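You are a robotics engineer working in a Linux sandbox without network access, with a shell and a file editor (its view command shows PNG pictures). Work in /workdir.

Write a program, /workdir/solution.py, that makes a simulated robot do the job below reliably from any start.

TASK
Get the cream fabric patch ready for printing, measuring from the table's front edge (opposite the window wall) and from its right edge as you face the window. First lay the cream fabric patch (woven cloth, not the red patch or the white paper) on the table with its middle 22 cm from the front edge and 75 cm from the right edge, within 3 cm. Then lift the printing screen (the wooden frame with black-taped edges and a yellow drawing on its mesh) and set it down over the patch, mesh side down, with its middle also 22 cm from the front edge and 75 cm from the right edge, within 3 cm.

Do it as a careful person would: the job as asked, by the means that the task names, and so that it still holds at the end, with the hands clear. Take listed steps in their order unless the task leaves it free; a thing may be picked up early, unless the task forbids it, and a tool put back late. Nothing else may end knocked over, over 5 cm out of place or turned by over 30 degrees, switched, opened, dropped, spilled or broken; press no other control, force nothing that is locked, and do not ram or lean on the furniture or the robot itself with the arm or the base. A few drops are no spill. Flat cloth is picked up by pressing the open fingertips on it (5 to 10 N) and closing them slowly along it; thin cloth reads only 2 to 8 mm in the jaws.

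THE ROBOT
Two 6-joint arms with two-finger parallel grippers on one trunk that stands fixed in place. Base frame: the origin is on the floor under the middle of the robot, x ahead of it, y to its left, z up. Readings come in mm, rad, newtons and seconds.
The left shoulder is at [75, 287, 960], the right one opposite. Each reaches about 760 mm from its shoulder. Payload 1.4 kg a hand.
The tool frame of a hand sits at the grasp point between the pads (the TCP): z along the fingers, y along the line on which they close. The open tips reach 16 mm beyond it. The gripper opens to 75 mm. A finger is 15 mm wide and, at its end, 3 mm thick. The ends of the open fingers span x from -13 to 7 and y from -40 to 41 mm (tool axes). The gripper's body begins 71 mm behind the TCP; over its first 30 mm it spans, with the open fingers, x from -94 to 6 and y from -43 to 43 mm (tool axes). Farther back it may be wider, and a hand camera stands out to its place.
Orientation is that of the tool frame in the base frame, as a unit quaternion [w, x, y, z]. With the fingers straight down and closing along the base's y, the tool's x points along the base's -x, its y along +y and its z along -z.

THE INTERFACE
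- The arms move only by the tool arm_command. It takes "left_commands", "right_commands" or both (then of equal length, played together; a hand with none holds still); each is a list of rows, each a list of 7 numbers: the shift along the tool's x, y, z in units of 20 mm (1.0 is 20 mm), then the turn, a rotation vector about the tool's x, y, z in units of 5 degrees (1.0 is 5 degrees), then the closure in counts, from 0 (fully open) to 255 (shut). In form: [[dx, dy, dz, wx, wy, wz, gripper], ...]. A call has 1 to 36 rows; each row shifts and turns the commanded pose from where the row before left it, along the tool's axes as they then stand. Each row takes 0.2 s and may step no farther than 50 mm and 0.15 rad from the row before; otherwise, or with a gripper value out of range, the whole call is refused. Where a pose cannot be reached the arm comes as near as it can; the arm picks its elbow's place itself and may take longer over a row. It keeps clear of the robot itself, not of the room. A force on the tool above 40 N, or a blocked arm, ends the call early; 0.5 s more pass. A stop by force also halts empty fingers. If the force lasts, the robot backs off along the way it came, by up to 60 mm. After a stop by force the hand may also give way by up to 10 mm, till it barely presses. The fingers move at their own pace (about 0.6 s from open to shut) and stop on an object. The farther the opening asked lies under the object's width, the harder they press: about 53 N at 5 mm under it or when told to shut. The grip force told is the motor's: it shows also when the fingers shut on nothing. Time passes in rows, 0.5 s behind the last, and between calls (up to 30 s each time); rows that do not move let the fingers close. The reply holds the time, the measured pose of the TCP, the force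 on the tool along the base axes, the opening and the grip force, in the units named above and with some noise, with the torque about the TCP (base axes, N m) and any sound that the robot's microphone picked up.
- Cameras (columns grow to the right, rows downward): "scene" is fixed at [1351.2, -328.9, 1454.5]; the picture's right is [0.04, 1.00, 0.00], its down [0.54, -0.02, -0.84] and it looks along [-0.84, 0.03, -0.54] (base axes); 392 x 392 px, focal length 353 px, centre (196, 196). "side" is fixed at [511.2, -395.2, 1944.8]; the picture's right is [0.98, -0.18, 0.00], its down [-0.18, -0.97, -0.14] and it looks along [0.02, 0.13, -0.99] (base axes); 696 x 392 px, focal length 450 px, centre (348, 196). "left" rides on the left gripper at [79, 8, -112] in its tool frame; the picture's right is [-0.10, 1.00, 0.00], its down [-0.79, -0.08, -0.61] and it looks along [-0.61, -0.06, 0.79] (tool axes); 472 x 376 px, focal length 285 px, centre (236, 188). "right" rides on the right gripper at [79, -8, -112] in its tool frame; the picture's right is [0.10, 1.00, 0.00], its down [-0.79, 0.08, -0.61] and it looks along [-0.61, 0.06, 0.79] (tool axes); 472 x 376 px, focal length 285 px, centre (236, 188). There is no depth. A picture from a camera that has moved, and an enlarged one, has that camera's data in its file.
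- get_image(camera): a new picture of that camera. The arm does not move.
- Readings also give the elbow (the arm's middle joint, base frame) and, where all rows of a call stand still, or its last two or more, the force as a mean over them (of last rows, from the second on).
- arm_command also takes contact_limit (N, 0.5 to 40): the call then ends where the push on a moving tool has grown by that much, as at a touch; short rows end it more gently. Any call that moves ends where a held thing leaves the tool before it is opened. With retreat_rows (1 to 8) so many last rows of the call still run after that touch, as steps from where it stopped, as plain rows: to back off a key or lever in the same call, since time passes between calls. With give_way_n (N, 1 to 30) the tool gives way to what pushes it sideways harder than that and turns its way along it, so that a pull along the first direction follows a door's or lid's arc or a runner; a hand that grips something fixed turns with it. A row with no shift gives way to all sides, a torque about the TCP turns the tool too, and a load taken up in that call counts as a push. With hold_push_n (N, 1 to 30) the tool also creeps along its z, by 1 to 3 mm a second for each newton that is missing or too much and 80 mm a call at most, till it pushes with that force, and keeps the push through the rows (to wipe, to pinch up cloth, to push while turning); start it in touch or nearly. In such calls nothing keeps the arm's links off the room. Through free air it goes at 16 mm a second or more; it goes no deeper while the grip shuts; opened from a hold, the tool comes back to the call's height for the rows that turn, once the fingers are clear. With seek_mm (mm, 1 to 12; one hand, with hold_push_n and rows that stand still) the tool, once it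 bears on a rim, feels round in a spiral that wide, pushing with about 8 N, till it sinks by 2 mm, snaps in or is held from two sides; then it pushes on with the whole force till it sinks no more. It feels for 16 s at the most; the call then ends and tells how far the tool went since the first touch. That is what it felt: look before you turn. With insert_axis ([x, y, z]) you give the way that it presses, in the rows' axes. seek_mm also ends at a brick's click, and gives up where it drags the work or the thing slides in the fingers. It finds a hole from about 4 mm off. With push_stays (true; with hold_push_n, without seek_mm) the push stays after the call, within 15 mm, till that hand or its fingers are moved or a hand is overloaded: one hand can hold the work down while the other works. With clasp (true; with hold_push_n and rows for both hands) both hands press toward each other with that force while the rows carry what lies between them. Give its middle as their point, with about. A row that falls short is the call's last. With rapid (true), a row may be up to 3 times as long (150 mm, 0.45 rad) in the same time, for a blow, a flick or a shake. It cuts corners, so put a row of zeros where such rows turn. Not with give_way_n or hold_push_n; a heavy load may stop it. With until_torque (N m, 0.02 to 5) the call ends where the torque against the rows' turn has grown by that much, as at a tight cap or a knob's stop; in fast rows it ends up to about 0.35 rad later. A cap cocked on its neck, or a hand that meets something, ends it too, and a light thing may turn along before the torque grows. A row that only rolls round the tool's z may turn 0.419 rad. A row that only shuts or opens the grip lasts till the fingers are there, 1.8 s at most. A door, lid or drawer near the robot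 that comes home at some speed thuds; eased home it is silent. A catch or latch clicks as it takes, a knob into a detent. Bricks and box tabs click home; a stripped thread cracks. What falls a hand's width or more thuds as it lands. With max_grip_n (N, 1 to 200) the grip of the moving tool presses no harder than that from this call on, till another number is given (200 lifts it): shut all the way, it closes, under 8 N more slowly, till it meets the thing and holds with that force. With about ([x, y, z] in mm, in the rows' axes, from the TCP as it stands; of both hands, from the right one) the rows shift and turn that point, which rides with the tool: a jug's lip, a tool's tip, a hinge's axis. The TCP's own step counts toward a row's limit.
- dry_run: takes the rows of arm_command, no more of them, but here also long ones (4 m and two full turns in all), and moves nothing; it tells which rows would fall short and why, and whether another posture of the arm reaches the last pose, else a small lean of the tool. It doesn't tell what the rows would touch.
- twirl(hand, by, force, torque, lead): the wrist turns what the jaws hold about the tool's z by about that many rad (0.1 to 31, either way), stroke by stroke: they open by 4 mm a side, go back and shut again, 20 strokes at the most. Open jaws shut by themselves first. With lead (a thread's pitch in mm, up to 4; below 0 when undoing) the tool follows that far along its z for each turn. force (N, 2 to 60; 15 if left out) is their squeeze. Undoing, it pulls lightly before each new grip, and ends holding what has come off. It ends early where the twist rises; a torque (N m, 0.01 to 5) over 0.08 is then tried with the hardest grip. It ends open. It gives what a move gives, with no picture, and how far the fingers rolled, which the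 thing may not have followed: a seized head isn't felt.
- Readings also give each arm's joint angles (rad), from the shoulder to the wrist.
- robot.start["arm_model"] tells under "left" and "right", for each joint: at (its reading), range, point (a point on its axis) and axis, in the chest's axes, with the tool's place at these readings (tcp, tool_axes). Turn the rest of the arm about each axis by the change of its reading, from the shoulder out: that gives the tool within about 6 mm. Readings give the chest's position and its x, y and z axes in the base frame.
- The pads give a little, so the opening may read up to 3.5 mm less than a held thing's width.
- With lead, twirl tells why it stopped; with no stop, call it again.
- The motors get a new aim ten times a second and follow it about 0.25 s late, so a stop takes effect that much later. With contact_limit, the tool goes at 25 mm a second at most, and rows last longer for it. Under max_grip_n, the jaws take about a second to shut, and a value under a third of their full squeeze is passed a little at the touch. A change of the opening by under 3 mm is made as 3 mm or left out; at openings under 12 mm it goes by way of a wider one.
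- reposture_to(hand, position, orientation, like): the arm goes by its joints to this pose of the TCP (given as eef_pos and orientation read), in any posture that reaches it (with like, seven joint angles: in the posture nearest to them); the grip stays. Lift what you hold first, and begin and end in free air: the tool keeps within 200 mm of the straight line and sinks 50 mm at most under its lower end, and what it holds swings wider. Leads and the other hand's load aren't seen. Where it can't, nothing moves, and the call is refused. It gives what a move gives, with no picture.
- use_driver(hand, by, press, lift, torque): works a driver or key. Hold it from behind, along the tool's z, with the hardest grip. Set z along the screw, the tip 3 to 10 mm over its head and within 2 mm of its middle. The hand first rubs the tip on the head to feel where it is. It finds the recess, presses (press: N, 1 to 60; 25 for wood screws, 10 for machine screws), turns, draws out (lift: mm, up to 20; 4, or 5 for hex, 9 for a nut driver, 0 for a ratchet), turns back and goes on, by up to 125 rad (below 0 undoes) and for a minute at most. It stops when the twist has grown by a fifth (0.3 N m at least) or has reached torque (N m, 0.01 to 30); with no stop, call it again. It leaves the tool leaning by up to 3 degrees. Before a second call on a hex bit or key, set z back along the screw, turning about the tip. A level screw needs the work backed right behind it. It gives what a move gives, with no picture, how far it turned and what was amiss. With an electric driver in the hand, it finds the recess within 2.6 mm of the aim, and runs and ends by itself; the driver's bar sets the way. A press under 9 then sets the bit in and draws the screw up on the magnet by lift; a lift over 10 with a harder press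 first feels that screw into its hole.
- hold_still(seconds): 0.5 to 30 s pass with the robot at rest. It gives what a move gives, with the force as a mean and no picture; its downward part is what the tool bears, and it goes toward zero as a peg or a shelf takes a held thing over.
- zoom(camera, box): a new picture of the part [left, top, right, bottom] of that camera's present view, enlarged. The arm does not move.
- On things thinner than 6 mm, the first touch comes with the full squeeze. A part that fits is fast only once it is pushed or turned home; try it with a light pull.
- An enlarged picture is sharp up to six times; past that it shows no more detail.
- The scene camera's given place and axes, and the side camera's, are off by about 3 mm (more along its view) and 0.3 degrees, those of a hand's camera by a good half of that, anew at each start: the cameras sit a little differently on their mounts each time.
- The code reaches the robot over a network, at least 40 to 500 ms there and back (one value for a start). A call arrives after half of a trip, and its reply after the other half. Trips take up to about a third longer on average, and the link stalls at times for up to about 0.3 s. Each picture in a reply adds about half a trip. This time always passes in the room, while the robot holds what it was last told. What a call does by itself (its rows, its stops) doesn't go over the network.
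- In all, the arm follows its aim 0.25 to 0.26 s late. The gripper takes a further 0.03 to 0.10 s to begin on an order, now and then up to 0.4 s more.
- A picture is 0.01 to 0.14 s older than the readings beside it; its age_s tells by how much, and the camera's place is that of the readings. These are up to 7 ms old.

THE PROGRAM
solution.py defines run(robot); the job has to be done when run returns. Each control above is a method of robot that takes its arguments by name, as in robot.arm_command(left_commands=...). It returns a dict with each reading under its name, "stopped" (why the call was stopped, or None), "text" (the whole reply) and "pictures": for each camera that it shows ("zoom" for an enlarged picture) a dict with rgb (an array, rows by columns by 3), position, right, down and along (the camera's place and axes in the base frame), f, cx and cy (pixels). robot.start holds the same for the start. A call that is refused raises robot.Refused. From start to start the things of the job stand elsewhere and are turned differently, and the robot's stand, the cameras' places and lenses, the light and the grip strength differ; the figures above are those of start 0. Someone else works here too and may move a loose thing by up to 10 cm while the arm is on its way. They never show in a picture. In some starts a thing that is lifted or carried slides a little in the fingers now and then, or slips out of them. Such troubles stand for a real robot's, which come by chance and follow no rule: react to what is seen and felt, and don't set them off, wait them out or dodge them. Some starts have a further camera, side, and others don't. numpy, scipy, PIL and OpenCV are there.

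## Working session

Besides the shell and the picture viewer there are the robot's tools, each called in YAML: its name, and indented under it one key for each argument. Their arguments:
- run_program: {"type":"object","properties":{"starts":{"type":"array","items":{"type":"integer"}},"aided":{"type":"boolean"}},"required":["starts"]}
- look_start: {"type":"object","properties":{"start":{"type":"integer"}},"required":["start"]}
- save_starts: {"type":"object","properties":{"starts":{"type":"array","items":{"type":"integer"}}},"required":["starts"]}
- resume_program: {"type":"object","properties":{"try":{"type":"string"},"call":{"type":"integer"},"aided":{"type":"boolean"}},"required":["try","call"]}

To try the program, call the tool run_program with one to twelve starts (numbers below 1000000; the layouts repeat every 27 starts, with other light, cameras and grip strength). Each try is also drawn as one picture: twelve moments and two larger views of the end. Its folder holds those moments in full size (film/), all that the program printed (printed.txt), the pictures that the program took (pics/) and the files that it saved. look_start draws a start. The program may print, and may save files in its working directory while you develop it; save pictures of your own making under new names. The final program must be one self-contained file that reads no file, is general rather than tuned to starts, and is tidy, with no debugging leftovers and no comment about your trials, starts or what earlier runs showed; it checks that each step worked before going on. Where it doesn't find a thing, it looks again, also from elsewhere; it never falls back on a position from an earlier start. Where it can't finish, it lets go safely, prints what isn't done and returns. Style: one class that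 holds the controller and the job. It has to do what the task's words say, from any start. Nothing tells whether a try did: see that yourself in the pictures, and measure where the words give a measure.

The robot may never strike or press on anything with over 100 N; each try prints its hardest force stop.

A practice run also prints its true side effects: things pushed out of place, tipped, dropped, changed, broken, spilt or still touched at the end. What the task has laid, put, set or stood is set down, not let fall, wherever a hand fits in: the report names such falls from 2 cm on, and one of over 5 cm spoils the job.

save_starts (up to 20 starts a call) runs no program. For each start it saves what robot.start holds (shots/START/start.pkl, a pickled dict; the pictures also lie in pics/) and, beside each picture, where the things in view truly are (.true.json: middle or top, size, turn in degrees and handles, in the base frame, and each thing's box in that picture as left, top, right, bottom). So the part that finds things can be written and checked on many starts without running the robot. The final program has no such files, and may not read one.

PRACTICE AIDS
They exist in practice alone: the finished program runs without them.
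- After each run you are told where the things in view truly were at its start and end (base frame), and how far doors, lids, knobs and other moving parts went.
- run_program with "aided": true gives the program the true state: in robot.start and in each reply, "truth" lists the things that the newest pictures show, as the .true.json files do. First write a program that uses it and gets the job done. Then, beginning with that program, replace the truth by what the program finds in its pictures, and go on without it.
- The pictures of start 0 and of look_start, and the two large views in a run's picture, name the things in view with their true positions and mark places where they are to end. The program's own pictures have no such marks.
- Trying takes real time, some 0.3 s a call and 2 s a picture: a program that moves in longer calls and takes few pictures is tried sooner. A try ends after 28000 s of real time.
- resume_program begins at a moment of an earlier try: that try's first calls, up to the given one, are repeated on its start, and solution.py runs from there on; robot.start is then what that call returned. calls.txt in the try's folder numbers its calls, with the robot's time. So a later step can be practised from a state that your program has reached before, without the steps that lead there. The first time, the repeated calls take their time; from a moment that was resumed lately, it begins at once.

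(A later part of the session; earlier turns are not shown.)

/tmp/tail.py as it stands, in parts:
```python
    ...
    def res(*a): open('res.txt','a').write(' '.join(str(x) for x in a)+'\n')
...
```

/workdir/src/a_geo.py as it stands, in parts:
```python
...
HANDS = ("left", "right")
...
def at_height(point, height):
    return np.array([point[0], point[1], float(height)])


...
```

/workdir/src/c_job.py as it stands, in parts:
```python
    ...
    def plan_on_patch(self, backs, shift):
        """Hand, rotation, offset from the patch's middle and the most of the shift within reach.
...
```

```bash
cd /workdir && cat src/c_job.py; cat dev/e8.py /tmp/p.py; cat dev/mk.sh; cat dev/main.py; cat dev/hi.sh
```

```text
    # ------------------------------------------------------------ the patch

    def plan_on_patch(self, backs, shift):
        """Hand, rotation, offset from the patch's middle and the most of the shift within reach.

        The fingertips are set back toward the shoulder by the first of the backs that will do.
        """
        for share, back, tilt, hand in product(np.arange(1, 0.25, -0.1), backs, range(15, 36, 5), HANDS):
            shoulder, ends = self.shoulder(hand), (self.patch[0], self.patch[0] + share * shift)
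            farthest = max(ends, key=lambda end: gap(end, shoulder))
            heading = bearing(shoulder, farthest)
            rotation, offset = hand_rotation(heading, tilt), -back * direction(heading)
            tips = self.patch[0] + offset + np.outer([-40, 40], rotation[:, 1])
            poses = [(end + offset + (FINGERTIP + CARRY_CLOTH) * UP, rotation) for end in ends]
            if (min(depth_inside(self.outline, tip) for tip in tips) > 8
                    and gap(farthest + offset, shoulder) < 680 and self.reaches(hand, *poses, spare=20)):
                return hand, rotation, offset, share * shift
        return None

    def press_on_patch(self, hand, rotation, offset, closure):
        """Set both fingertips level on the patch; returns their pose, or None if it has been moved."""
        self.rest(other(hand))
        planned = self.patch[0]
        hover = at_height(planned + offset / 2 - 120 * level(rotation[:, 2]), self.table + 150)
        self.travel(hand, (hover, rotation))
        views = self.find_patch()
        if gap(self.patch[0], planned) > 20:
            return None
        if gap(self.pose(hand)[0], hover) > 30:   # the search has taken the hand away
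            self.travel(hand, (hover, rotation))
        if flatness(self.outline) > 0.9:
            self.calibrate(hand, traced_shape(views, outline_shape(self.outline), self.patch), self.patch)
        pose = self.patch[0] + offset + FINGERTIP * UP, rotation
        self.closure[hand] = closure
        self.move(hand, shifted(pose, 25 * UP), step=20)
        if self.patch_moved() or gap(self.pose(hand)[0], pose[0]) > 30:
            self.draw_back(hand)
            return None
        return self.press(hand, pose, cloth_depth(rotation))

    def draw_back(self, hand):
        """Lift the open fingers off the table and take them out of the cameras' way."""
        self.rise(hand)
        position, rotation = self.pose(hand)
        self.travel(hand, (at_height(position - 110 * level(rotation[:, 2]), self.table + 150), rotation))

    def open_on_patch(self, hand, pose):
        """Open the fingertips while they press, so that they pull out the fold between them."""
        self.press(hand, pose, 1.25 * cloth_depth(pose[1]))
        self.grip(hand, OPEN, rows=8)
        self.draw_back(hand)

    def carry_patch(self, hand, rotation, offset, shift):
        """Pinch the patch up by its middle, carry it low, set it down and spread it out again."""
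        pose = self.press_on_patch(hand, rotation, offset, OPEN)
        if pose is None:
            return
        self.pinches_left -= 1
        self.grip(hand, SHUT, rows=9)
        lifted = shifted(pose, CARRY_CLOTH * UP)
        if self.width(hand) > 0.8 and self.move(hand, lifted, step=5) and self.width(hand) > 0.8:
            self.pinches_left = 0
            self.move(hand, shifted(lifted, shift), step=8)
            pose = at_height(self.aim(hand)[0], pose[0][2]), rotation
        self.open_on_patch(hand, pose)
        self.patch = at_height(pose[0] - offset, self.patch[0][2]), self.patch[1]

    def spread_patch(self, hand, rotation, offset, _):
        """Set the fingertips astride the middle of the folds and spread them."""
        self.spreads_left -= 1
        pose = self.press_on_patch(hand, rotation, offset, HALF_OPEN)
        if pose:
            self.open_on_patch(hand, pose)

    def slide_patch(self, hand, rotation, offset, shift):
        """Draw the lying patch along under both fingertips."""
        if self.press_on_patch(hand, rotation, offset, OPEN):
            self.drag(hand, shift)
            self.draw_back(hand)
            self.patch = shifted(self.patch, 0.8 * shift)

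    def advance_patch(self, tolerance):
        """Look at the patch; unless it lies flat at the place, do the next thing to get it there."""
        self.find_patch()
        shift = at_height(self.goal[0] - self.patch[0], 0)
        miss, backs = np.linalg.norm(shift), (0, 20, 40, 60, 80)
        rumpled = flatness(self.outline) < 0.9 and self.spreads_left
        self.patch_laid = miss < tolerance and not rumpled
        if self.patch_laid:
            return
        for due, action, backs, shift in [
                (rumpled, self.spread_patch, backs, 0 * shift),
                (self.pinches_left and miss > 70, self.carry_patch, (0, 15), shift),
                (True, self.slide_patch, backs, shift)]:
            plan = due and self.plan_on_patch(backs, shift)
            if plan:
                action(*plan)
                return
        raise RuntimeError("the patch lies out of reach")

    # ------------------------------------------------------------ the screen

    def screen_place(self, offset):
        return shifted(self.goal, self.goal[1] @ [*offset, SCREEN_HEIGHT])

    def covers_place(self):
        return overlap(corners(self.screen, SCREEN_SIZE), corners(self.goal, PATCH_SIZE))

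    def grasp_pose(self, screen, grip):
        """The hand on the near bar, with one finger inside the frame and the tips on the table."""
        _, heading, tilt = grip
        return (handle(screen) + (FINGERTIP - SCREEN_HEIGHT) * UP,
                hand_rotation(heading_of(screen[1]) + heading, tilt))

    def grips_at(self, screen, spare):
        """The grips that reach the screen here, also with the command that leads the sagging hand."""
        def fits(grip):
            position, rotation = self.grasp_pose(screen, grip)
            raised = position + (CARRY_SCREEN + 5) * UP, rotation
            lead = raised[0] + [15, 0, 20], turn(0, -6, 0) @ rotation
            return self.reaches(grip[0], raised, lead, spare=spare)
        return [grip for grip in GRIPS if fits(grip)]

    def plan_screen(self, target):
        """A grip and where to carry the screen with it: if need be, only to where another takes over."""
        stops = [target, self.screen_place(BESIDE)] + self.patch_laid * [self.screen_place(HAND_OVER)]
        for spare in (20, 10):
            here, there = self.grips_at(self.screen, spare), self.grips_at(target, spare)
            for stop in stops if here and there else []:
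                between = self.grips_at(stop, spare)
                if set(between) & set(there) and set(between) & set(here):
                    return next(grip for grip in here if grip in between), stop
        return None

    def draw_screen_near(self):
        """Hook the fingertips behind the near bar and draw the screen within reach of a grip."""
        hand, ahead = "right", self.screen[1][:, 0]
        self.rest(other(hand))
        place = at_height(handle(self.screen) + 48 * ahead, self.table + FINGERTIP)
        pull = min(130, (self.screen[0] - self.screen_place(BESIDE)[0]) @ ahead + 20)
        for tilt in (25, 30, 35, 40):
            rotation = hand_rotation(heading_of(self.screen[1]), tilt)
            if pull > 30 and self.reaches(hand, (place + 10 * UP, rotation), spare=55 - tilt):
                break
        else:
            raise RuntimeError("the screen lies out of reach")
        self.travel(hand, (place + 10 * UP - 130 * rotation[:, 2], rotation))
        self.move(hand, (place + 10 * UP - 45 * rotation[:, 2], rotation), step=15)
        if not self.screen_moved():
            self.move(hand, (place + 10 * UP, rotation), step=8)
            self.press(hand, (place, rotation), 0.6 * cloth_depth(rotation))
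            self.drag(hand, -pull * ahead)
            self.screen = shifted(self.screen, -0.8 * pull * ahead)
        self.draw_back(hand)

    def screen_moved(self):
        """Whether a quick look shows the screen elsewhere than it was."""
        before = self.screen
        self.screen = self.screen_in(self.close_views(before, SCREEN_SIZE + 240)) or before
        return gap(self.screen[0], before[0]) > 15

    def take_screen(self, grip):
        """Grip the near bar; False if the screen has been moved or the jaws miss it."""
        hand = grip[0]
        self.rest(other(hand))
        position, rotation = self.grasp_pose(self.screen, grip)
        if np.linalg.norm(turn_vector(rotation @ self.pose(hand)[1].T)) > 140:
            self.rest(hand)   # the wrist cannot roll the short way round
        self.travel(hand, (position + 100 * UP - 70 * level(position - self.shoulder(hand)), rotation))
        self.move(hand, (position + 45 * UP, rotation), step=15)
        if self.screen_moved() or gap(self.pose(hand)[0], position) > 30:
            return False
        position, rotation = self.grasp_pose(self.screen, grip)
        seen, match = fit([self.view(hand)], SCREEN_SHAPE, self.screen, (10, 5, 5, 2, 2, 4),
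                          self.pose(hand)[0])
        if match > 0.5:
            across = self.screen[1][:, 0]
            position = position + across * np.clip((handle(seen) - handle(self.screen)) @ across, -15, 15)
            rotation = turn(0, 0, heading_of(seen[1]) - heading_of(self.screen[1])) @ rotation
        touch = self.press(hand, (position, rotation), 14)
        self.move(hand, shifted(touch, -4 * UP), step=6)
        self.grip(hand, SHUT, rows=4)
        if not self.holds_bar(hand):
            return False
        for _ in range(2):   # let the bar set the hand straight
            self.move(hand, self.pose(hand), step=5)
        return True

    def holds_bar(self, hand):
        return abs(self.width(hand) - BAR_WIDTH) < 6

    def release(self, hand):
        if self.closure[hand] != OPEN:
            self.grip(hand, OPEN, rows=3)
        self.rise(hand)

    def hand_for(self, hand, screen):
        """The hand's pose that gives the held screen this pose."""
        (position, rotation), swing = self.pose(hand), screen[1] @ self.screen[1].T
        return screen[0] + swing @ (position - self.screen[0]), swing @ rotation

    def guide_screen(self, hand, screen, step):
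        """Move the held screen to a pose; False if it leaves the fingers."""
        before = self.pose(hand)
        self.settle(hand, self.hand_for(hand, screen), step)
        after = self.pose(hand)
        swing = after[1] @ before[1].T
        self.screen = after[0] + swing @ (self.screen[0] - before[0]), swing @ self.screen[1]
        return self.holds_bar(hand)

    def watch_screen(self, play):
        """Correct the pose of the held screen by the fixed cameras."""
        views = self.close_views(self.screen, SCREEN_SIZE + 80)
        pose, match = fit(views, SCREEN_SHAPE, self.screen, play, handle(self.screen))
        if match > 0.5:
            self.screen = pose

    def carry_screen(self, hand, stop):
        """Lift the gripped screen, carry it level to the stop and set it down; False if it slips out."""
        start, bar = self.screen, handle(self.screen)
        flex = turn(*LOAD_FLEX * start[1][:, 1])
        self.screen = bar + flex @ (start[0] - bar), flex @ start[1]
        # It first comes back to the stop's depth, so that it passes in front of the things behind.
        ahead = self.goal[1][:, 0]
        corner = start[0] + ahead * min(0, (stop[0] - start[0]) @ ahead)
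        way = np.linspace(corner, stop[0], int(gap(corner, stop[0]) / 150) + 2)
        legs = [[(shifted(start, share * CARRY_SCREEN * UP), 5) for share in (0.6, 1, 1)]]
        legs += [[((place + CARRY_SCREEN * UP, stop[1]), 10)] for place in way]
        legs += [[(shifted(stop, height * UP), 4) for height in (CARRY_SCREEN, 16)]]
        for leg in legs:
            if not all(self.guide_screen(hand, *goal) for goal in leg):
                return False
            self.watch_screen(IN_HAND)
        self.guide_screen(hand, shifted(stop, 4 * UP), 4)
        # As the table takes the weight the joints spring back, so the command gives up its lead.
        position, rotation = self.hand_for(hand, stop)
        self.move(hand, (position - 4 * UP, turn(*LOAD_FLEX * stop[1][:, 1]) @ rotation), step=3)
        self.screen = stop
        self.watch_screen(ON_TABLE)
        return self.holds_bar(hand)

    def advance_screen(self, target):
        """Do the next thing to get the screen to the target."""
        plan = self.plan_screen(target)
        if not plan:
            self.draw_screen_near()
            return
        grip, stop = plan
        hand = grip[0]
        if self.take_screen(grip) and not (self.patch_laid and not self.covers_place() and self.patch_moved()):
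            self.watch_screen(ON_TABLE)
            for _ in range(2):
                if not self.carry_screen(hand, stop) or gap(self.screen[0], stop[0]) < 12:
                    break
        self.release(hand)

    # ------------------------------------------------------------ the job

    def work(self):
        """Look, do the next thing that is due, and look again, till the screen lies over the patch."""
        self.find_screen()
        self.align_cameras()
        self.measure_goal()
        target = self.screen_place(OVER)
        patch_moves = screen_moves = 0
        while max(patch_moves, screen_moves) < 12:
            self.find_screen()
            if not self.covers_place():
                self.advance_patch(22 if self.patch_laid else min(10 + 1.5 * patch_moves, 22))
                if not self.patch_laid:
                    patch_moves += 1
                    continue
            if self.patch_laid and gap(self.screen[0], target[0]) < min(12 + screen_moves, 18):
                for hand in HANDS:
                    self.rest(hand)
                if not self.screen_moved():
                    return
            else:
                self.advance_screen(target if self.patch_laid else self.screen_place(BESIDE))
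            screen_moves += 1
        raise RuntimeError("repeated attempts have not helped")

    def give_up(self, trouble):
        """Say what is not done, set down what is held and draw the hands back."""
        undone = "the screen does not lie over the patch"
        if not self.patch_laid:
            undone = "the patch is not laid at its place, and " + undone
        print(f"Not finished ({trouble}): {undone}.")
        for hand in HANDS:
            try:
                position, rotation = self.pose(hand)
                if self.closure[hand] == SHUT:
                    self.press(hand, (at_height(position, self.table + FINGERTIP), rotation), 8)
                self.release(hand)
                self.rest(hand)
            except self.robot.Refused as refusal:
                print(f"The {hand} hand could not be drawn back: {refusal}")


def run(robot):
    job = PrintingJob(robot)
    try:
        job.work()
    except Exception as trouble:
        job.give_up(trouble)

def run(robot):
    spy=Spy(robot,HIDE); j=spy.job=PrintingJob(spy); T=spy.truth
    t=T['work table']['centre']; goal=np.array([t[0]-445,t[1]-16,851.]); j.goal=goal,np.eye(3)
    s=T['printing screen']['centre']; j.screen=np.array([s[0],s[1],868.]),np.eye(3)
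    home=np.array(T['fabric patch']['centre']); rng=np.random.default_rng(SEED+int(s[0]*7+abs(j.lenses['scene']['position'][1])))
    def res(*a): open('res.txt','a').write(' '.join(str(x) for x in a)+'\n')
    def look():
        P=j.patch[0] if j.patch else home
        lens=j.lenses['side']; px=project(lens,corners((P,np.eye(3)),(330,330)))
        box=[int(v) for v in (*np.clip(px.min(0),0,(696,392)),*np.clip(px.max(0),0,(696,392)))]
        spy.zoom(camera='side',box=box)
        x=T['fabric patch']; c=np.array(x['own_corners'],float)[[2,3,0,1]]; c[:,2]=851
        j.outline=c; j.patch=at_height(x['centre'],851),outline_pose(c)[1]
        return x['lies_open'],x['top_z']-851
    j.find_patch=lambda: []; j.patch_moved=lambda: False
    look(); j.look_toward('left',home,0); j.calibrate('left',PATCH_SHAPE,j.patch)
    order=list(rng.permutation(len(VARIANTS)))*3
    for cycle in range(CYCLES):
        name,opening,lift,force,kind=VARIANTS[order[cycle]]
        plan=j.plan_on_patch((0,15),at_height(goal-j.patch[0],0))
        if not plan: res('noplan'); break
        h,R,off,shift=plan; yaw=heading_of(j.patch[1])
        pose=j.press_on_patch(h,R,off,255*(1-opening/75))
        j.grip(h,SHUT,rows=opening//8); up=shifted(pose,lift*UP); w=j.width(h)
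        if w>0.8:
            j.move(h,up,step=5); w2=j.width(h); j.move(h,shifted(up,shift),step=8); pose=shifted(pose,shift)
            j.press(h,pose,force*cloth_depth(R))
        else: w2=0
        j.grip(h,OPEN,rows=8); j.draw_back(h); want=pose[0]-off; j.patch=want,j.patch[1]
        o,top=look(); side=(j.patch[0]-want)@R[:,1]
        res(name,f"tilt {np.degrees(np.arccos(-R[2,2])):.0f} shift {np.linalg.norm(shift):.0f} w {w} {w2} open {o} top {top} side {side:.0f} yaw {yaw:.0f}->{heading_of(j.patch[1]):.0f}")
        for roll in (0,0,0):
            if o>0.95: break
            plan=j.plan_on_patch((0,20,40),np.zeros(3))
            if not plan: break
            h,R,off,_=plan; before=j.patch[0]; j.outline=corners(j.patch,PATCH_SIZE*.9)
            pose=j.press_on_patch(h,R,off,255*(1-40/75)); j.open_on_patch(h,pose)
            o,top=look(); res(f"    spread {h} open {o} top {top} side {(j.patch[0]-before)@R[:,1]:.0f}")
        if o<0.93: break
        for _ in range(2):
            back=at_height(home-j.patch[0],0)
            if np.linalg.norm(back)<40 or cycle==CYCLES-1: break
            plan=j.plan_on_patch((0,20,40,60,80),back)
            if plan: j.slide_patch(*plan); o,top=look()
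    res('skew',turn_vector(j.errors['left'][1]))
    j.rest('left'); j.view('right')
SEED=0; CYCLES=4
VARIANTS=[('O42',42,20,1.25,''),('O48',48,20,1.25,''),('O55',55,20,1.25,''),('O48l',48,20,1.0,'')]
#!/bin/bash
# usage: mk.sh HIDE(True/False) [tail]
cd /workdir; (cat src/a_geo.py src/b_ctl.py src/c_job.py dev/dbg.py; echo "HIDE=$1"; cat ${2:-dev/main.py}) > solution.py; python3 -m py_compile solution.py
def run(robot):
    import traceback
    spy=Spy(robot,HIDE); j=spy.job=PrintingJob(spy)
    try: j.work()
    except Exception as e: log('FAILED',traceback.format_exc()); j.give_up(e)
    log('END',j.readings['clock'])
#!/bin/bash
# high-level log
/workdir/dev/lg.sh $1 | grep -v -E "^ (#|edge)|^patch_in" | cut -c1-${2:-150}; grep -E "blocked|out of reach|REPOST|stopped" /workdir/runs/$1/log.txt | sed -E 's/ M=\[[^]]*\]//; s/ +/ /g' | cut -c1-260
```

run_program:
  starts: [7,24,4,21,9,12]
  aided: true

```text
start 7: the program ran to its end; ended at 205 s after 77 calls; force stops 0; side effects: none; picture: runs/018_start7/film.png
truly, at the start (base frame, mm): fabric patch middle [551.0, 221.0, 851.0], its own corners [[437.0, 140.0, 851.0], [655.0, 129.0, 851.0], [664.0, 299.0, 851.0], [446.0, 309.0, 851.0]], 100% lying open; work table middle [1065.0, 54.0, 425.0], turned -90.0 degrees; printing screen middle [540.0, -408.0, 859.0], turned -90.0 degrees
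truly, at the end (base frame, mm): fabric patch middle [612.0, 113.0, 851.0], its own corners [[625.0, -24.0, 851.0], [741.0, 155.0, 851.0], [600.0, 248.0, 851.0], [486.0, 71.0, 851.0]], 100% lying open; work table middle [1065.0, 54.0, 425.0], turned -90.0 degrees; printing screen middle [540.0, -408.0, 859.0], turned -90.0 degrees

start 24: the program ran to its end; ended at 200 s after 80 calls; force stops 0; side effects: none; picture: runs/018_start24/film.png
truly, at the start (base frame, mm): fabric patch middle [451.0, 121.0, 851.0], its own corners [[337.0, 40.0, 851.0], [555.0, 29.0, 851.0], [564.0, 199.0, 851.0], [346.0, 209.0, 851.0]], 100% lying open; work table middle [965.0, -46.0, 425.0], turned -90.0 degrees; printing screen middle [537.0, -367.0, 859.0], turned -90.0 degrees
truly, at the end (base frame, mm): fabric patch middle [484.0, 90.0, 851.0], its own corners [[361.0, 25.0, 851.0], [573.0, -14.0, 851.0], [604.0, 153.0, 851.0], [394.0, 191.0, 851.0]], 100% lying open; work table middle [965.0, -46.0, 425.0], turned -90.0 degrees; printing screen middle [537.0, -367.0, 859.0], turned -90.0 degrees; long tape strip middle [639.0, 285.0, 857.0], its own corners [[609.0, 423.0, 860.0], [622.0, 149.0, 883.0], [669.0, 149.0, 874.0], [657.0, 424.0, 864.0]], 100% lying open

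start 4: the program ran to its end; ended at 118 s after 54 calls; force stops 0; side effects: none; picture: runs/018_start4/film.png
truly, at the start (base frame, mm): fabric patch middle [501.0, 221.0, 851.0], its own corners [[387.0, 140.0, 851.0], [605.0, 129.0, 851.0], [614.0, 299.0, 851.0], [396.0, 309.0, 851.0]], 100% lying open; work table middle [1015.0, 54.0, 425.0], turned -90.0 degrees; printing screen middle [584.0, -418.0, 859.0], turned -90.0 degrees
truly, at the end (base frame, mm): fabric patch middle [570.0, 27.0, 851.0], its own corners [[500.0, -91.0, 851.0], [700.0, -16.0, 851.0], [641.0, 143.0, 851.0], [441.0, 68.0, 851.0]], 100% lying open; work table middle [1015.0, 54.0, 425.0], turned -90.0 degrees; printing screen middle [584.0, -418.0, 859.0], turned -90.0 degrees

start 21: the program ran to its end; ended at 151 s after 68 calls; force stops 0; side effects: none; picture: runs/018_start21/film.png
truly, at the start (base frame, mm): fabric patch middle [551.0, 171.0, 851.0], its own corners [[437.0, 90.0, 851.0], [655.0, 79.0, 851.0], [664.0, 249.0, 851.0], [446.0, 259.0, 851.0]], 100% lying open; work table middle [1065.0, 4.0, 425.0], turned -90.0 degrees; printing screen middle [590.0, -468.0, 859.0], turned -90.0 degrees
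truly, at the end (base frame, mm): fabric patch middle [602.0, 56.0, 851.0], its own corners [[627.0, -79.0, 851.0], [728.0, 111.0, 851.0], [576.0, 187.0, 851.0], [478.0, 2.0, 851.0]], 100% lying open; work table middle [1065.0, 4.0, 425.0], turned -90.0 degrees; printing screen middle [590.0, -468.0, 859.0], turned -90.0 degrees

start 9: the program ran to its end; ended at 158 s after 71 calls; force stops 0; side effects: none; picture: runs/018_start9/film.png
truly, at the start (base frame, mm): fabric patch middle [451.0, 171.0, 851.0], its own corners [[337.0, 90.0, 851.0], [555.0, 79.0, 851.0], [564.0, 249.0, 851.0], [346.0, 259.0, 851.0]], 100% lying open; work table middle [965.0, 4.0, 425.0], turned -90.0 degrees; printing screen middle [635.0, -431.0, 859.0], turned -90.0 degrees
truly, at the end (base frame, mm): fabric patch middle [527.0, -29.0, 851.0], its own corners [[417.0, -109.0, 851.0], [629.0, -120.0, 851.0], [639.0, 47.0, 851.0], [424.0, 60.0, 851.0]], 100% lying open; work table middle [965.0, 4.0, 425.0], turned -90.0 degrees; printing screen middle [635.0, -431.0, 859.0], turned -90.0 degrees; long tape strip middle [639.0, 335.0, 857.0], its own corners [[609.0, 473.0, 860.0], [622.0, 199.0, 883.0], [669.0, 199.0, 874.0], [657.0, 474.0, 864.0]], 100% lying open

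start 12: the program ran to its end; ended at 240 s after 109 calls; force stops 0; side effects: none; picture: runs/018_start12/film.png
truly, at the start (base frame, mm): fabric patch middle [501.0, 121.0, 851.0], its own corners [[387.0, 40.0, 851.0], [605.0, 29.0, 851.0], [614.0, 199.0, 851.0], [396.0, 209.0, 851.0]], 100% lying open; work table middle [1015.0, -46.0, 425.0], turned -90.0 degrees; printing screen middle [626.0, -524.0, 859.0], turned -90.0 degrees
truly, at the end (base frame, mm): fabric patch middle [591.0, -11.0, 852.0], its own corners [[513.0, -124.0, 851.0], [712.0, -37.0, 851.0], [641.0, 100.0, 853.0], [477.0, 42.0, 851.0]], 87% lying open; work table middle [1015.0, -46.0, 425.0], turned -90.0 degrees; printing screen middle [626.0, -524.0, 859.0], turned -90.0 degrees; cloth tape roll middle [855.0, -65.0, 874.0], turned -90.0 degrees; short tape strip middle [746.0, 220.0, 855.0], its own corners [[737.0, 276.0, 851.0], [732.0, 167.0, 866.0], [756.0, 166.0, 863.0], [761.0, 274.0, 852.0]], 100% lying open; long tape strip middle [689.0, 285.0, 857.0], its own corners [[659.0, 423.0, 860.0], [672.0, 149.0, 883.0], [719.0, 149.0, 874.0], [707.0, 424.0, 864.0]], 100% lying open
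```

```bash
cd /workdir && for d in runs/018_*; do echo == $d; cat $d/res.txt; done
```

```text
== runs/018_start12
O55 tilt 35 shift 196 w 2.1 2.1 open 0.93 top 23.0 side 20 yaw -3->8
    spread right open 1.0 top 8.0 side -10
O48 tilt 35 shift 185 w 2.1 2.1 open 0.93 top 20.0 side 18 yaw -11->8
    spread right open 1.0 top 8.0 side 2
O42 tilt 35 shift 184 w 2.1 2.1 open 0.84 top 17.0 side 27 yaw -5->20
    spread right open 0.84 top 15.0 side -2
    spread right open 0.87 top 16.0 side 7
    spread right open 0.87 top 17.0 side -0
skew [ 1.4 -0.8 -2.1]
== runs/018_start21
O48 tilt 35 shift 137 w 1.3 1.3 open 1.0 top 5.0 side 1 yaw -3->22
O55 tilt 35 shift 132 w 0.0 0 open 1.0 top 7.0 side -2 yaw 21->26
O42 tilt 35 shift 106 w 0.0 0 open 1.0 top 7.0 side -10 yaw 26->29
O48l tilt 35 shift 113 w 1.8 1.8 open 1.0 top 12.0 side -1 yaw 33->62
skew [-2.6 -2.3 -0.3]
== runs/018_start24
O55 tilt 30 shift 196 w 2.4 2.4 open 0.96 top 25.0 side 6 yaw -3->11
O48 tilt 30 shift 184 w 2.4 2.4 open 0.93 top 27.0 side 9 yaw -3->10
    spread right open 0.99 top 12.0 side 2
O42 tilt 35 shift 193 w 0.0 0 open 1.0 top 8.0 side -6 yaw -12->-12
O48l tilt 35 shift 173 w 0.0 0 open 1.0 top 8.0 side -2 yaw -12->-10
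skew [ 0.8  1.5 -0.9]
== runs/018_start4
O42 tilt 30 shift 196 w 0.0 0 open 1.0 top 10.0 side -4 yaw -3->-4
O55 tilt 30 shift 176 w 0.0 0 open 1.0 top 9.0 side -1 yaw -4->-13
O48 tilt 30 shift 194 w 0.0 0 open 1.0 top 6.0 side -4 yaw -13->-5
O48l tilt 30 shift 179 w 1.6 1.6 open 1.0 top 6.0 side -10 yaw -5->21
skew [-2.4  0.7  2. ]
== runs/018_start7
O42 tilt 35 shift 137 w 0.0 0 open 1.0 top 4.0 side -5 yaw -3->3
O48 tilt 35 shift 126 w 1.7 1.4 open 0.99 top 12.0 side 21 yaw 3->29
O48l tilt 35 shift 116 w 2.0 2.0 open 0.98 top 18.0 side 7 yaw 27->42
O55 tilt 35 shift 118 w 2.3 2.3 open 1.0 top 9.0 side 4 yaw 46->57
skew [ 1.  -7.3 -0.5]
== runs/018_start9
O42 tilt 30 shift 196 w 0.0 0 open 1.0 top 12.0 side -9 yaw -3->0
O55 tilt 30 shift 171 w 1.9 1.9 open 0.98 top 14.0 side -17 yaw 0->7
O48 tilt 30 shift 177 w 0.0 0 open 1.0 top 6.0 side -0 yaw -13->-7
O48l tilt 30 shift 197 w 1.9 1.9 open 1.0 top 7.0 side -10 yaw -7->-3
skew [ 1.5 -0.9 -2.8]
```

```bash
cd /workdir && python3 - <<'E'
import re
s=open('src/c_job.py').read()
s=s.replace('''    def plan_on_patch(self, backs, shift):
''','''    def plan_on_patch(self, shift, backs=(0, 20, 40, 60, 80), tilts=(15, 20, 25, 30, 35)):
''').replace("backs, range(15, 36, 5), HANDS)","backs, tilts, HANDS)")
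open('src/c_job.py','w').write(s)
s=open('dev/e8.py').read()
s=s.replace("plan=j.plan_on_patch((0,15),at_height(goal-j.patch[0],0))","plan=j.plan_on_patch(at_height(goal-j.patch[0],0),(0,15),kind)")
s=s.replace("j.plan_on_patch((0,20,40),np.zeros(3))","j.plan_on_patch(np.zeros(3),(0,20,40))").replace("j.plan_on_patch((0,20,40,60,80),back)","j.plan_on_patch(back)")
s=s.replace("if not plan: res('noplan'); break","if not plan: res(name,'noplan'); continue")
open('dev/e8.py','w').write(s)
open('/tmp/p.py','w').write('''SEED=1; CYCLES=4
VARIANTS=[('A50',50,20,1.0,(15,20,25,30,35)),('B50',50,20,1.0,(10,15,20)),('A56',56,20,1.0,(15,20,25,30,35)),('B56',56,20,1.0,(10,15,20))]
''')
E
cat dev/e8.py /tmp/p.py > /tmp/tail.py; dev/mk.sh False /tmp/tail.py
```

```text
(no output)
```

run_program:
  starts: [0,2,6,8,13,15,16,17,19,20]
  aided: true

```text
start 0: the program crashed; ended at 59 s after 24 calls; force stops 0; side effects: none; picture: runs/019_start0/film.png
truly, at the start (base frame, mm): fabric patch middle [501.0, 171.0, 851.0], its own corners [[387.0, 90.0, 851.0], [605.0, 79.0, 851.0], [614.0, 249.0, 851.0], [396.0, 259.0, 851.0]], 100% lying open; work table middle [1015.0, 4.0, 425.0], turned -90.0 degrees; printing screen middle [618.0, -456.0, 859.0], turned -90.0 degrees
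truly, at the end (base frame, mm): fabric patch middle [549.0, 30.0, 851.0], its own corners [[438.0, -52.0, 851.0], [655.0, -55.0, 851.0], [653.0, 114.0, 851.0], [446.0, 116.0, 851.0]], 99% lying open; work table middle [1015.0, 4.0, 425.0], turned -90.0 degrees; printing screen middle [618.0, -456.0, 859.0], turned -90.0 degrees; long tape strip middle [689.0, 335.0, 857.0], its own corners [[659.0, 473.0, 860.0], [672.0, 199.0, 883.0], [719.0, 199.0, 874.0], [707.0, 474.0, 864.0]], 100% lying open; short tape strip middle [746.0, 270.0, 855.0], its own corners [[737.0, 326.0, 851.0], [732.0, 217.0, 866.0], [756.0, 216.0, 863.0], [761.0, 324.0, 852.0]], 100% lying open; release paper middle [735.0, 335.0, 859.0], its own corners [[645.0, 486.0, 863.0], [660.0, 184.0, 893.0], [826.0, 184.0, 862.0], [813.0, 486.0, 887.0]], 100% lying open; short tape strip middle [788.0, 270.0, 852.0], its own corners [[768.0, 322.0, 852.0], [786.0, 215.0, 860.0], [809.0, 218.0, 857.0], [791.0, 326.0, 852.0]], 100% lying open; short tape strip middle [742.0, 405.0, 854.0], its own corners [[723.0, 457.0, 861.0], [737.0, 349.0, 852.0], [761.0, 352.0, 851.0], [747.0, 459.0, 865.0]], 100% lying open; jar lid middle [880.0, 115.0, 936.0], turned -100.0 degrees
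Traceback (most recent call last):
  File "solution.py", line 1242, in run
    plan=j.plan_on_patch(back)
  File "solution.py", line 1188, in g
    if n=='plan_on_patch': o=r and f"{r[0]} tilt {np.degrees(np.arccos(-r[1][2,2])):.0f} off {r[2][:2]} shift {r[3][:2]} of {a[1][:2]} cpu {time.process_time()-t0:.1f}"
                                                                                                                             ~^^^
IndexError: tuple index out of range

start 2: the program crashed; ended at 65 s after 27 calls; force stops 0; side effects: none; picture: runs/019_start2/film.png
truly, at the start (base frame, mm): fabric patch middle [451.0, 221.0, 851.0], its own corners [[337.0, 140.0, 851.0], [555.0, 129.0, 851.0], [564.0, 299.0, 851.0], [346.0, 309.0, 851.0]], 100% lying open; work table middle [965.0, 54.0, 425.0], turned -90.0 degrees; printing screen middle [622.0, -327.0, 859.0], turned -90.0 degrees; long tape strip middle [639.0, 385.0, 857.0], its own corners [[609.0, 523.0, 860.0], [622.0, 249.0, 883.0], [669.0, 249.0, 874.0], [657.0, 524.0, 864.0]], 100% lying open
truly, at the end (base frame, mm): fabric patch middle [512.0, 23.0, 851.0], its own corners [[383.0, -19.0, 851.0], [578.0, -96.0, 851.0], [641.0, 61.0, 851.0], [442.0, 140.0, 851.0]], 100% lying open; work table middle [965.0, 54.0, 425.0], turned -90.0 degrees; printing screen middle [622.0, -327.0, 859.0], turned -90.0 degrees; short tape strip middle [696.0, 320.0, 855.0], its own corners [[687.0, 376.0, 851.0], [682.0, 267.0, 866.0], [706.0, 266.0, 863.0], [711.0, 374.0, 852.0]], 100% lying open; long tape strip middle [639.0, 385.0, 857.0], its own corners [[609.0, 523.0, 860.0], [622.0, 249.0, 883.0], [669.0, 249.0, 874.0], [657.0, 524.0, 864.0]], 100% lying open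; release paper middle [685.0, 385.0, 859.0], its own corners [[595.0, 536.0, 863.0], [610.0, 234.0, 893.0], [776.0, 234.0, 862.0], [763.0, 536.0, 887.0]], 100% lying open; short tape strip middle [738.0, 320.0, 852.0], its own corners [[718.0, 372.0, 852.0], [736.0, 265.0, 860.0], [759.0, 268.0, 857.0], [741.0, 376.0, 852.0]], 100% lying open; cloth tape roll middle [805.0, 35.0, 874.0], turned -90.0 degrees; jar lid middle [830.0, 165.0, 936.0], turned -100.0 degrees; ink jar middle [830.0, 165.0, 895.0], turned -100.0 degrees
Traceback (most recent call last):
  File "solution.py", line 1242, in run
    plan=j.plan_on_patch(back)
  File "solution.py", line 1188, in g
    if n=='plan_on_patch': o=r and f"{r[0]} tilt {np.degrees(np.arccos(-r[1][2,2])):.0f} off {r[2][:2]} shift {r[3][:2]} of {a[1][:2]} cpu {time.process_time()-t0:.1f}"
                                                                                                                             ~^^^
IndexError: tuple index out of range

start 6: the program ran to its end; ended at 93 s after 42 calls; force stops 0; side effects: none; picture: runs/019_start6/film.png
truly, at the start (base frame, mm): fabric patch middle [551.0, 121.0, 851.0], its own corners [[437.0, 40.0, 851.0], [655.0, 29.0, 851.0], [664.0, 199.0, 851.0], [446.0, 209.0, 851.0]], 100% lying open; work table middle [1065.0, -46.0, 425.0], turned -90.0 degrees; printing screen middle [682.0, -440.0, 859.0], turned -90.0 degrees
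truly, at the end (base frame, mm): fabric patch middle [624.0, 34.0, 853.0], its own corners [[544.0, -73.0, 851.0], [748.0, 2.0, 851.0], [666.0, 150.0, 851.0], [532.0, 90.0, 851.0]], 84% lying open; work table middle [1065.0, -46.0, 425.0], turned -90.0 degrees; printing screen middle [682.0, -440.0, 859.0], turned -90.0 degrees

start 8: the program crashed; ended at 96 s after 45 calls; force stops 0; side effects: none; picture: runs/019_start8/film.png
truly, at the start (base frame, mm): fabric patch middle [451.0, 121.0, 851.0], its own corners [[337.0, 40.0, 851.0], [555.0, 29.0, 851.0], [564.0, 199.0, 851.0], [346.0, 209.0, 851.0]], 100% lying open; work table middle [965.0, -46.0, 425.0], turned -90.0 degrees; printing screen middle [556.0, -426.0, 859.0], turned -90.0 degrees
truly, at the end (base frame, mm): fabric patch middle [535.0, -42.0, 852.0], its own corners [[417.0, -114.0, 851.0], [635.0, -128.0, 851.0], [632.0, 41.0, 851.0], [452.0, 52.0, 851.0]], 93% lying open; work table middle [965.0, -46.0, 425.0], turned -90.0 degrees; printing screen middle [556.0, -426.0, 859.0], turned -90.0 degrees; long tape strip middle [639.0, 285.0, 857.0], its own corners [[609.0, 423.0, 860.0], [622.0, 149.0, 883.0], [669.0, 149.0, 874.0], [657.0, 424.0, 864.0]], 100% lying open; cloth tape roll middle [805.0, -65.0, 874.0], turned -90.0 degrees; short tape strip middle [696.0, 220.0, 855.0], its own corners [[687.0, 276.0, 851.0], [682.0, 167.0, 866.0], [706.0, 166.0, 863.0], [711.0, 274.0, 852.0]], 100% lying open
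Traceback (most recent call last):
  File "solution.py", line 1242, in run
    plan=j.plan_on_patch(back)
  File "solution.py", line 1188, in g
    if n=='plan_on_patch': o=r and f"{r[0]} tilt {np.degrees(np.arccos(-r[1][2,2])):.0f} off {r[2][:2]} shift {r[3][:2]} of {a[1][:2]} cpu {time.process_time()-t0:.1f}"
                                                                                                                             ~^^^
IndexError: tuple index out of range

start 13: the program crashed; ended at 35 s after 16 calls; force stops 0; side effects: none; picture: runs/019_start13/film.png
truly, at the start (base frame, mm): fabric patch middle [501.0, 121.0, 851.0], its own corners [[387.0, 40.0, 851.0], [605.0, 29.0, 851.0], [614.0, 199.0, 851.0], [396.0, 209.0, 851.0]], 100% lying open; work table middle [1015.0, -46.0, 425.0], turned -90.0 degrees; printing screen middle [632.0, -445.0, 859.0], turned -90.0 degrees
truly, at the end (base frame, mm): fabric patch middle [576.0, -59.0, 851.0], its own corners [[510.0, -178.0, 851.0], [707.0, -99.0, 851.0], [644.0, 58.0, 851.0], [444.0, -23.0, 851.0]], 100% lying open; work table middle [1015.0, -46.0, 425.0], turned -90.0 degrees; printing screen middle [632.0, -445.0, 859.0], turned -90.0 degrees; long tape strip middle [689.0, 285.0, 857.0], its own corners [[659.0, 423.0, 860.0], [672.0, 149.0, 883.0], [719.0, 149.0, 874.0], [707.0, 424.0, 864.0]], 100% lying open; short tape strip middle [746.0, 220.0, 855.0], its own corners [[737.0, 276.0, 851.0], [732.0, 167.0, 866.0], [756.0, 166.0, 863.0], [761.0, 274.0, 852.0]], 100% lying open; release paper middle [735.0, 285.0, 859.0], its own corners [[645.0, 436.0, 863.0], [659.0, 134.0, 893.0], [826.0, 134.0, 862.0], [813.0, 436.0, 887.0]], 100% lying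 open; short tape strip middle [788.0, 220.0, 852.0], its own corners [[768.0, 272.0, 852.0], [786.0, 165.0, 860.0], [809.0, 168.0, 857.0], [791.0, 276.0, 852.0]], 100% lying open; jar lid middle [880.0, 65.0, 936.0], turned -100.0 degrees; cloth tape roll middle [855.0, -65.0, 874.0], turned -90.0 degrees; ink jar middle [880.0, 65.0, 895.0], turned -100.0 degrees
Traceback (most recent call last):
  File "solution.py", line 1242, in run
    plan=j.plan_on_patch(back)
  File "solution.py", line 1188, in g
    if n=='plan_on_patch': o=r and f"{r[0]} tilt {np.degrees(np.arccos(-r[1][2,2])):.0f} off {r[2][:2]} shift {r[3][:2]} of {a[1][:2]} cpu {time.process_time()-t0:.1f}"
                                                                                                                             ~^^^
IndexError: tuple index out of range

start 15: the program crashed; ended at 52 s after 16 calls; force stops 0; side effects: none; picture: runs/019_start15/film.png
truly, at the start (base frame, mm): fabric patch middle [451.0, 171.0, 851.0], its own corners [[337.0, 90.0, 851.0], [555.0, 79.0, 851.0], [564.0, 249.0, 851.0], [346.0, 259.0, 851.0]], 100% lying open; work table middle [965.0, 4.0, 425.0], turned -90.0 degrees; printing screen middle [639.0, -326.0, 859.0], turned -90.0 degrees
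truly, at the end (base frame, mm): fabric patch middle [525.0, -31.0, 851.0], its own corners [[408.0, -105.0, 851.0], [624.0, -123.0, 851.0], [641.0, 41.0, 851.0], [427.0, 62.0, 851.0]], 100% lying open; work table middle [965.0, 4.0, 425.0], turned -90.0 degrees; printing screen middle [639.0, -326.0, 859.0], turned -90.0 degrees; short tape strip middle [696.0, 270.0, 855.0], its own corners [[687.0, 326.0, 851.0], [682.0, 217.0, 866.0], [706.0, 216.0, 863.0], [711.0, 324.0, 852.0]], 100% lying open; long tape strip middle [639.0, 335.0, 857.0], its own corners [[609.0, 473.0, 860.0], [622.0, 199.0, 883.0], [669.0, 199.0, 874.0], [657.0, 475.0, 864.0]], 100% lying open; release paper middle [685.0, 335.0, 859.0], its own corners [[595.0, 486.0, 863.0], [609.0, 184.0, 893.0], [776.0, 184.0, 862.0], [762.0, 487.0, 887.0]], 100% lying open; short tape strip middle [738.0, 270.0, 852.0], its own corners [[718.0, 323.0, 852.0], [736.0, 215.0, 860.0], [759.0, 218.0, 857.0], [741.0, 326.0, 852.0]], 100% lying open; cloth tape roll middle [805.0, -15.0, 874.0], turned -90.0 degrees; jar lid middle [830.0, 115.0, 936.0], turned -100.0 degrees; ink jar middle [830.0, 115.0, 895.0], turned -100.0 degrees
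Traceback (most recent call last):
  File "solution.py", line 1242, in run
    plan=j.plan_on_patch(back)
  File "solution.py", line 1188, in g
    if n=='plan_on_patch': o=r and f"{r[0]} tilt {np.degrees(np.arccos(-r[1][2,2])):.0f} off {r[2][:2]} shift {r[3][:2]} of {a[1][:2]} cpu {time.process_time()-t0:.1f}"
                                                                                                                             ~^^^
IndexError: tuple index out of range

start 16: the program crashed; ended at 83 s after 34 calls; force stops 0; side effects: none; picture: runs/019_start16/film.png
truly, at the start (base frame, mm): fabric patch middle [501.0, 221.0, 851.0], its own corners [[387.0, 140.0, 851.0], [605.0, 129.0, 851.0], [614.0, 299.0, 851.0], [396.0, 309.0, 851.0]], 100% lying open; work table middle [1015.0, 54.0, 425.0], turned -90.0 degrees; printing screen middle [546.0, -308.0, 859.0], turned -90.0 degrees
truly, at the end (base frame, mm): fabric patch middle [556.0, 98.0, 852.0], its own corners [[481.0, -16.0, 851.0], [684.0, 55.0, 851.0], [629.0, 213.0, 851.0], [432.0, 125.0, 851.0]], 98% lying open; work table middle [1015.0, 54.0, 425.0], turned -90.0 degrees; printing screen middle [546.0, -308.0, 859.0], turned -90.0 degrees; long tape strip middle [689.0, 385.0, 857.0], its own corners [[659.0, 523.0, 860.0], [672.0, 249.0, 883.0], [719.0, 249.0, 874.0], [707.0, 525.0, 864.0]], 100% lying open; short tape strip middle [746.0, 320.0, 855.0], its own corners [[737.0, 376.0, 851.0], [732.0, 267.0, 866.0], [756.0, 266.0, 863.0], [761.0, 374.0, 852.0]], 100% lying open; release paper middle [735.0, 385.0, 859.0], its own corners [[645.0, 536.0, 863.0], [659.0, 234.0, 893.0], [826.0, 234.0, 862.0], [812.0, 537.0, 887.0]], 100% lying open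; short tape strip middle [788.0, 320.0, 852.0], its own corners [[768.0, 373.0, 852.0], [786.0, 265.0, 860.0], [809.0, 268.0, 857.0], [791.0, 376.0, 852.0]], 100% lying open
Traceback (most recent call last):
  File "solution.py", line 1242, in run
    plan=j.plan_on_patch(back)
  File "solution.py", line 1188, in g
    if n=='plan_on_patch': o=r and f"{r[0]} tilt {np.degrees(np.arccos(-r[1][2,2])):.0f} off {r[2][:2]} shift {r[3][:2]} of {a[1][:2]} cpu {time.process_time()-t0:.1f}"
                                                                                                                             ~^^^
IndexError: tuple index out of range

start 17: the program crashed; ended at 39 s after 16 calls; force stops 0; side effects: none; picture: runs/019_start17/film.png
truly, at the start (base frame, mm): fabric patch middle [501.0, 121.0, 851.0], its own corners [[387.0, 40.0, 851.0], [605.0, 29.0, 851.0], [614.0, 199.0, 851.0], [396.0, 209.0, 851.0]], 100% lying open; work table middle [1015.0, -46.0, 425.0], turned -90.0 degrees; printing screen middle [544.0, -481.0, 859.0], turned -90.0 degrees
truly, at the end (base frame, mm): fabric patch middle [569.0, -44.0, 852.0], its own corners [[475.0, -138.0, 851.0], [687.0, -104.0, 851.0], [654.0, 63.0, 851.0], [446.0, -2.0, 851.0]], 96% lying open; work table middle [1015.0, -46.0, 425.0], turned -90.0 degrees; printing screen middle [544.0, -481.0, 859.0], turned -90.0 degrees; cloth tape roll middle [855.0, -65.0, 874.0], turned -90.0 degrees
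Traceback (most recent call last):
  File "solution.py", line 1242, in run
    plan=j.plan_on_patch(back)
  File "solution.py", line 1188, in g
    if n=='plan_on_patch': o=r and f"{r[0]} tilt {np.degrees(np.arccos(-r[1][2,2])):.0f} off {r[2][:2]} shift {r[3][:2]} of {a[1][:2]} cpu {time.process_time()-t0:.1f}"
                                                                                                                             ~^^^
IndexError: tuple index out of range

start 19: the program crashed; ended at 70 s after 29 calls; force stops 0; side effects: none; picture: runs/019_start19/film.png
truly, at the start (base frame, mm): fabric patch middle [501.0, 221.0, 851.0], its own corners [[387.0, 140.0, 851.0], [605.0, 129.0, 851.0], [614.0, 299.0, 851.0], [396.0, 309.0, 851.0]], 100% lying open; work table middle [1015.0, 54.0, 425.0], turned -90.0 degrees; printing screen middle [573.0, -422.0, 859.0], turned -90.0 degrees
truly, at the end (base frame, mm): fabric patch middle [589.0, 47.0, 851.0], its own corners [[463.0, -2.0, 851.0], [661.0, -70.0, 851.0], [718.0, 90.0, 851.0], [512.0, 160.0, 851.0]], 100% lying open; work table middle [1015.0, 54.0, 425.0], turned -90.0 degrees; printing screen middle [573.0, -422.0, 859.0], turned -90.0 degrees; long tape strip middle [689.0, 385.0, 857.0], its own corners [[659.0, 523.0, 860.0], [672.0, 249.0, 883.0], [719.0, 249.0, 874.0], [707.0, 525.0, 864.0]], 100% lying open; short tape strip middle [746.0, 320.0, 855.0], its own corners [[737.0, 376.0, 851.0], [732.0, 267.0, 866.0], [756.0, 266.0, 863.0], [761.0, 374.0, 852.0]], 100% lying open; release paper middle [735.0, 385.0, 859.0], its own corners [[645.0, 536.0, 863.0], [659.0, 234.0, 893.0], [826.0, 234.0, 862.0], [812.0, 537.0, 887.0]], 100% lying open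; cloth tape roll middle [855.0, 35.0, 874.0], turned -90.0 degrees
Traceback (most recent call last):
  File "solution.py", line 1242, in run
    plan=j.plan_on_patch(back)
  File "solution.py", line 1188, in g
    if n=='plan_on_patch': o=r and f"{r[0]} tilt {np.degrees(np.arccos(-r[1][2,2])):.0f} off {r[2][:2]} shift {r[3][:2]} of {a[1][:2]} cpu {time.process_time()-t0:.1f}"
                                                                                                                             ~^^^
IndexError: tuple index out of range

start 20: the program crashed; ended at 41 s after 16 calls; force stops 0; side effects: none; picture: runs/019_start20/film.png
truly, at the start (base frame, mm): fabric patch middle [501.0, 121.0, 851.0], its own corners [[387.0, 40.0, 851.0], [605.0, 29.0, 851.0], [614.0, 199.0, 851.0], [396.0, 209.0, 851.0]], 100% lying open; work table middle [1015.0, -46.0, 425.0], turned -90.0 degrees; printing screen middle [529.0, -505.0, 859.0], turned -90.0 degrees
truly, at the end (base frame, mm): fabric patch middle [574.0, -53.0, 852.0], its own corners [[468.0, -142.0, 860.0], [675.0, -139.0, 851.0], [682.0, 31.0, 851.0], [470.0, 25.0, 851.0]], 97% lying open; work table middle [1015.0, -46.0, 425.0], turned -90.0 degrees; printing screen middle [529.0, -505.0, 859.0], turned -90.0 degrees; cloth tape roll middle [855.0, -65.0, 874.0], turned -90.0 degrees
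Traceback (most recent call last):
  File "solution.py", line 1242, in run
    plan=j.plan_on_patch(back)
  File "solution.py", line 1188, in g
    if n=='plan_on_patch': o=r and f"{r[0]} tilt {np.degrees(np.arccos(-r[1][2,2])):.0f} off {r[2][:2]} shift {r[3][:2]} of {a[1][:2]} cpu {time.process_time()-t0:.1f}"
                                                                                                                             ~^^^
IndexError: tuple index out of range
```

```bash
cd /workdir && for d in runs/019_*; do echo == $d; cat $d/res.txt; done
```

```text
== runs/019_start0
B56 tilt 20 shift 117 w 2.0 2.0 open 0.86 top 22.0 side -7 yaw -3->2
    spread left open 0.99 top 13.0 side -18
== runs/019_start13
A50 tilt 35 shift 196 w 1.4 1.4 open 1.0 top 9.0 side 6 yaw -3->22
== runs/019_start15
A56 tilt 30 shift 196 w 1.7 1.7 open 1.0 top 6.0 side -13 yaw -3->-5
== runs/019_start16
B50 tilt 20 shift 137 w 0.0 0 open 1.0 top 4.0 side -2 yaw -3->4
A56 tilt 35 shift 187 w 0.0 0 open 1.0 top 6.0 side 3 yaw 4->8
B56 tilt 20 shift 107 w 1.8 1.8 open 0.98 top 13.0 side -7 yaw 8->22
== runs/019_start17
A50 tilt 35 shift 196 w 2.3 2.3 open 0.96 top 19.0 side 14 yaw -3->13
== runs/019_start19
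A50 tilt 35 shift 196 w 1.3 0.0 open 1.0 top 13.0 side 138 yaw -3->-13
A56 tilt 35 shift 199 w 1.8 1.8 open 1.0 top 11.0 side 17 yaw -13->-19
== runs/019_start2
A50 tilt 20 shift 196 w 0.0 0 open 1.0 top 4.0 side -1 yaw -3->-8
B56 tilt 20 shift 180 w 1.8 1.8 open 1.0 top 10.0 side -17 yaw -8->-22
== runs/019_start20
A50 tilt 35 shift 196 w 2.3 2.3 open 0.97 top 15.0 side 4 yaw -3->1
== runs/019_start6
B50 noplan
A56 tilt 35 shift 117 w 2.0 2.0 open 0.73 top 26.0 side 53 yaw -3->17
    spread left open 0.75 top 23.0 side 4
    spread left open 0.76 top 22.0 side -13
    spread left open 0.84 top 25.0 side -10
skew [1.  3.3 0.7]
== runs/019_start8
B56 tilt 20 shift 137 w 1.8 1.8 open 0.85 top 17.0 side -5 yaw -3->5
    spread right open 0.86 top 23.0 side -15
    spread left open 0.89 top 16.0 side -13
    spread right open 0.93 top 24.0 side -13
```

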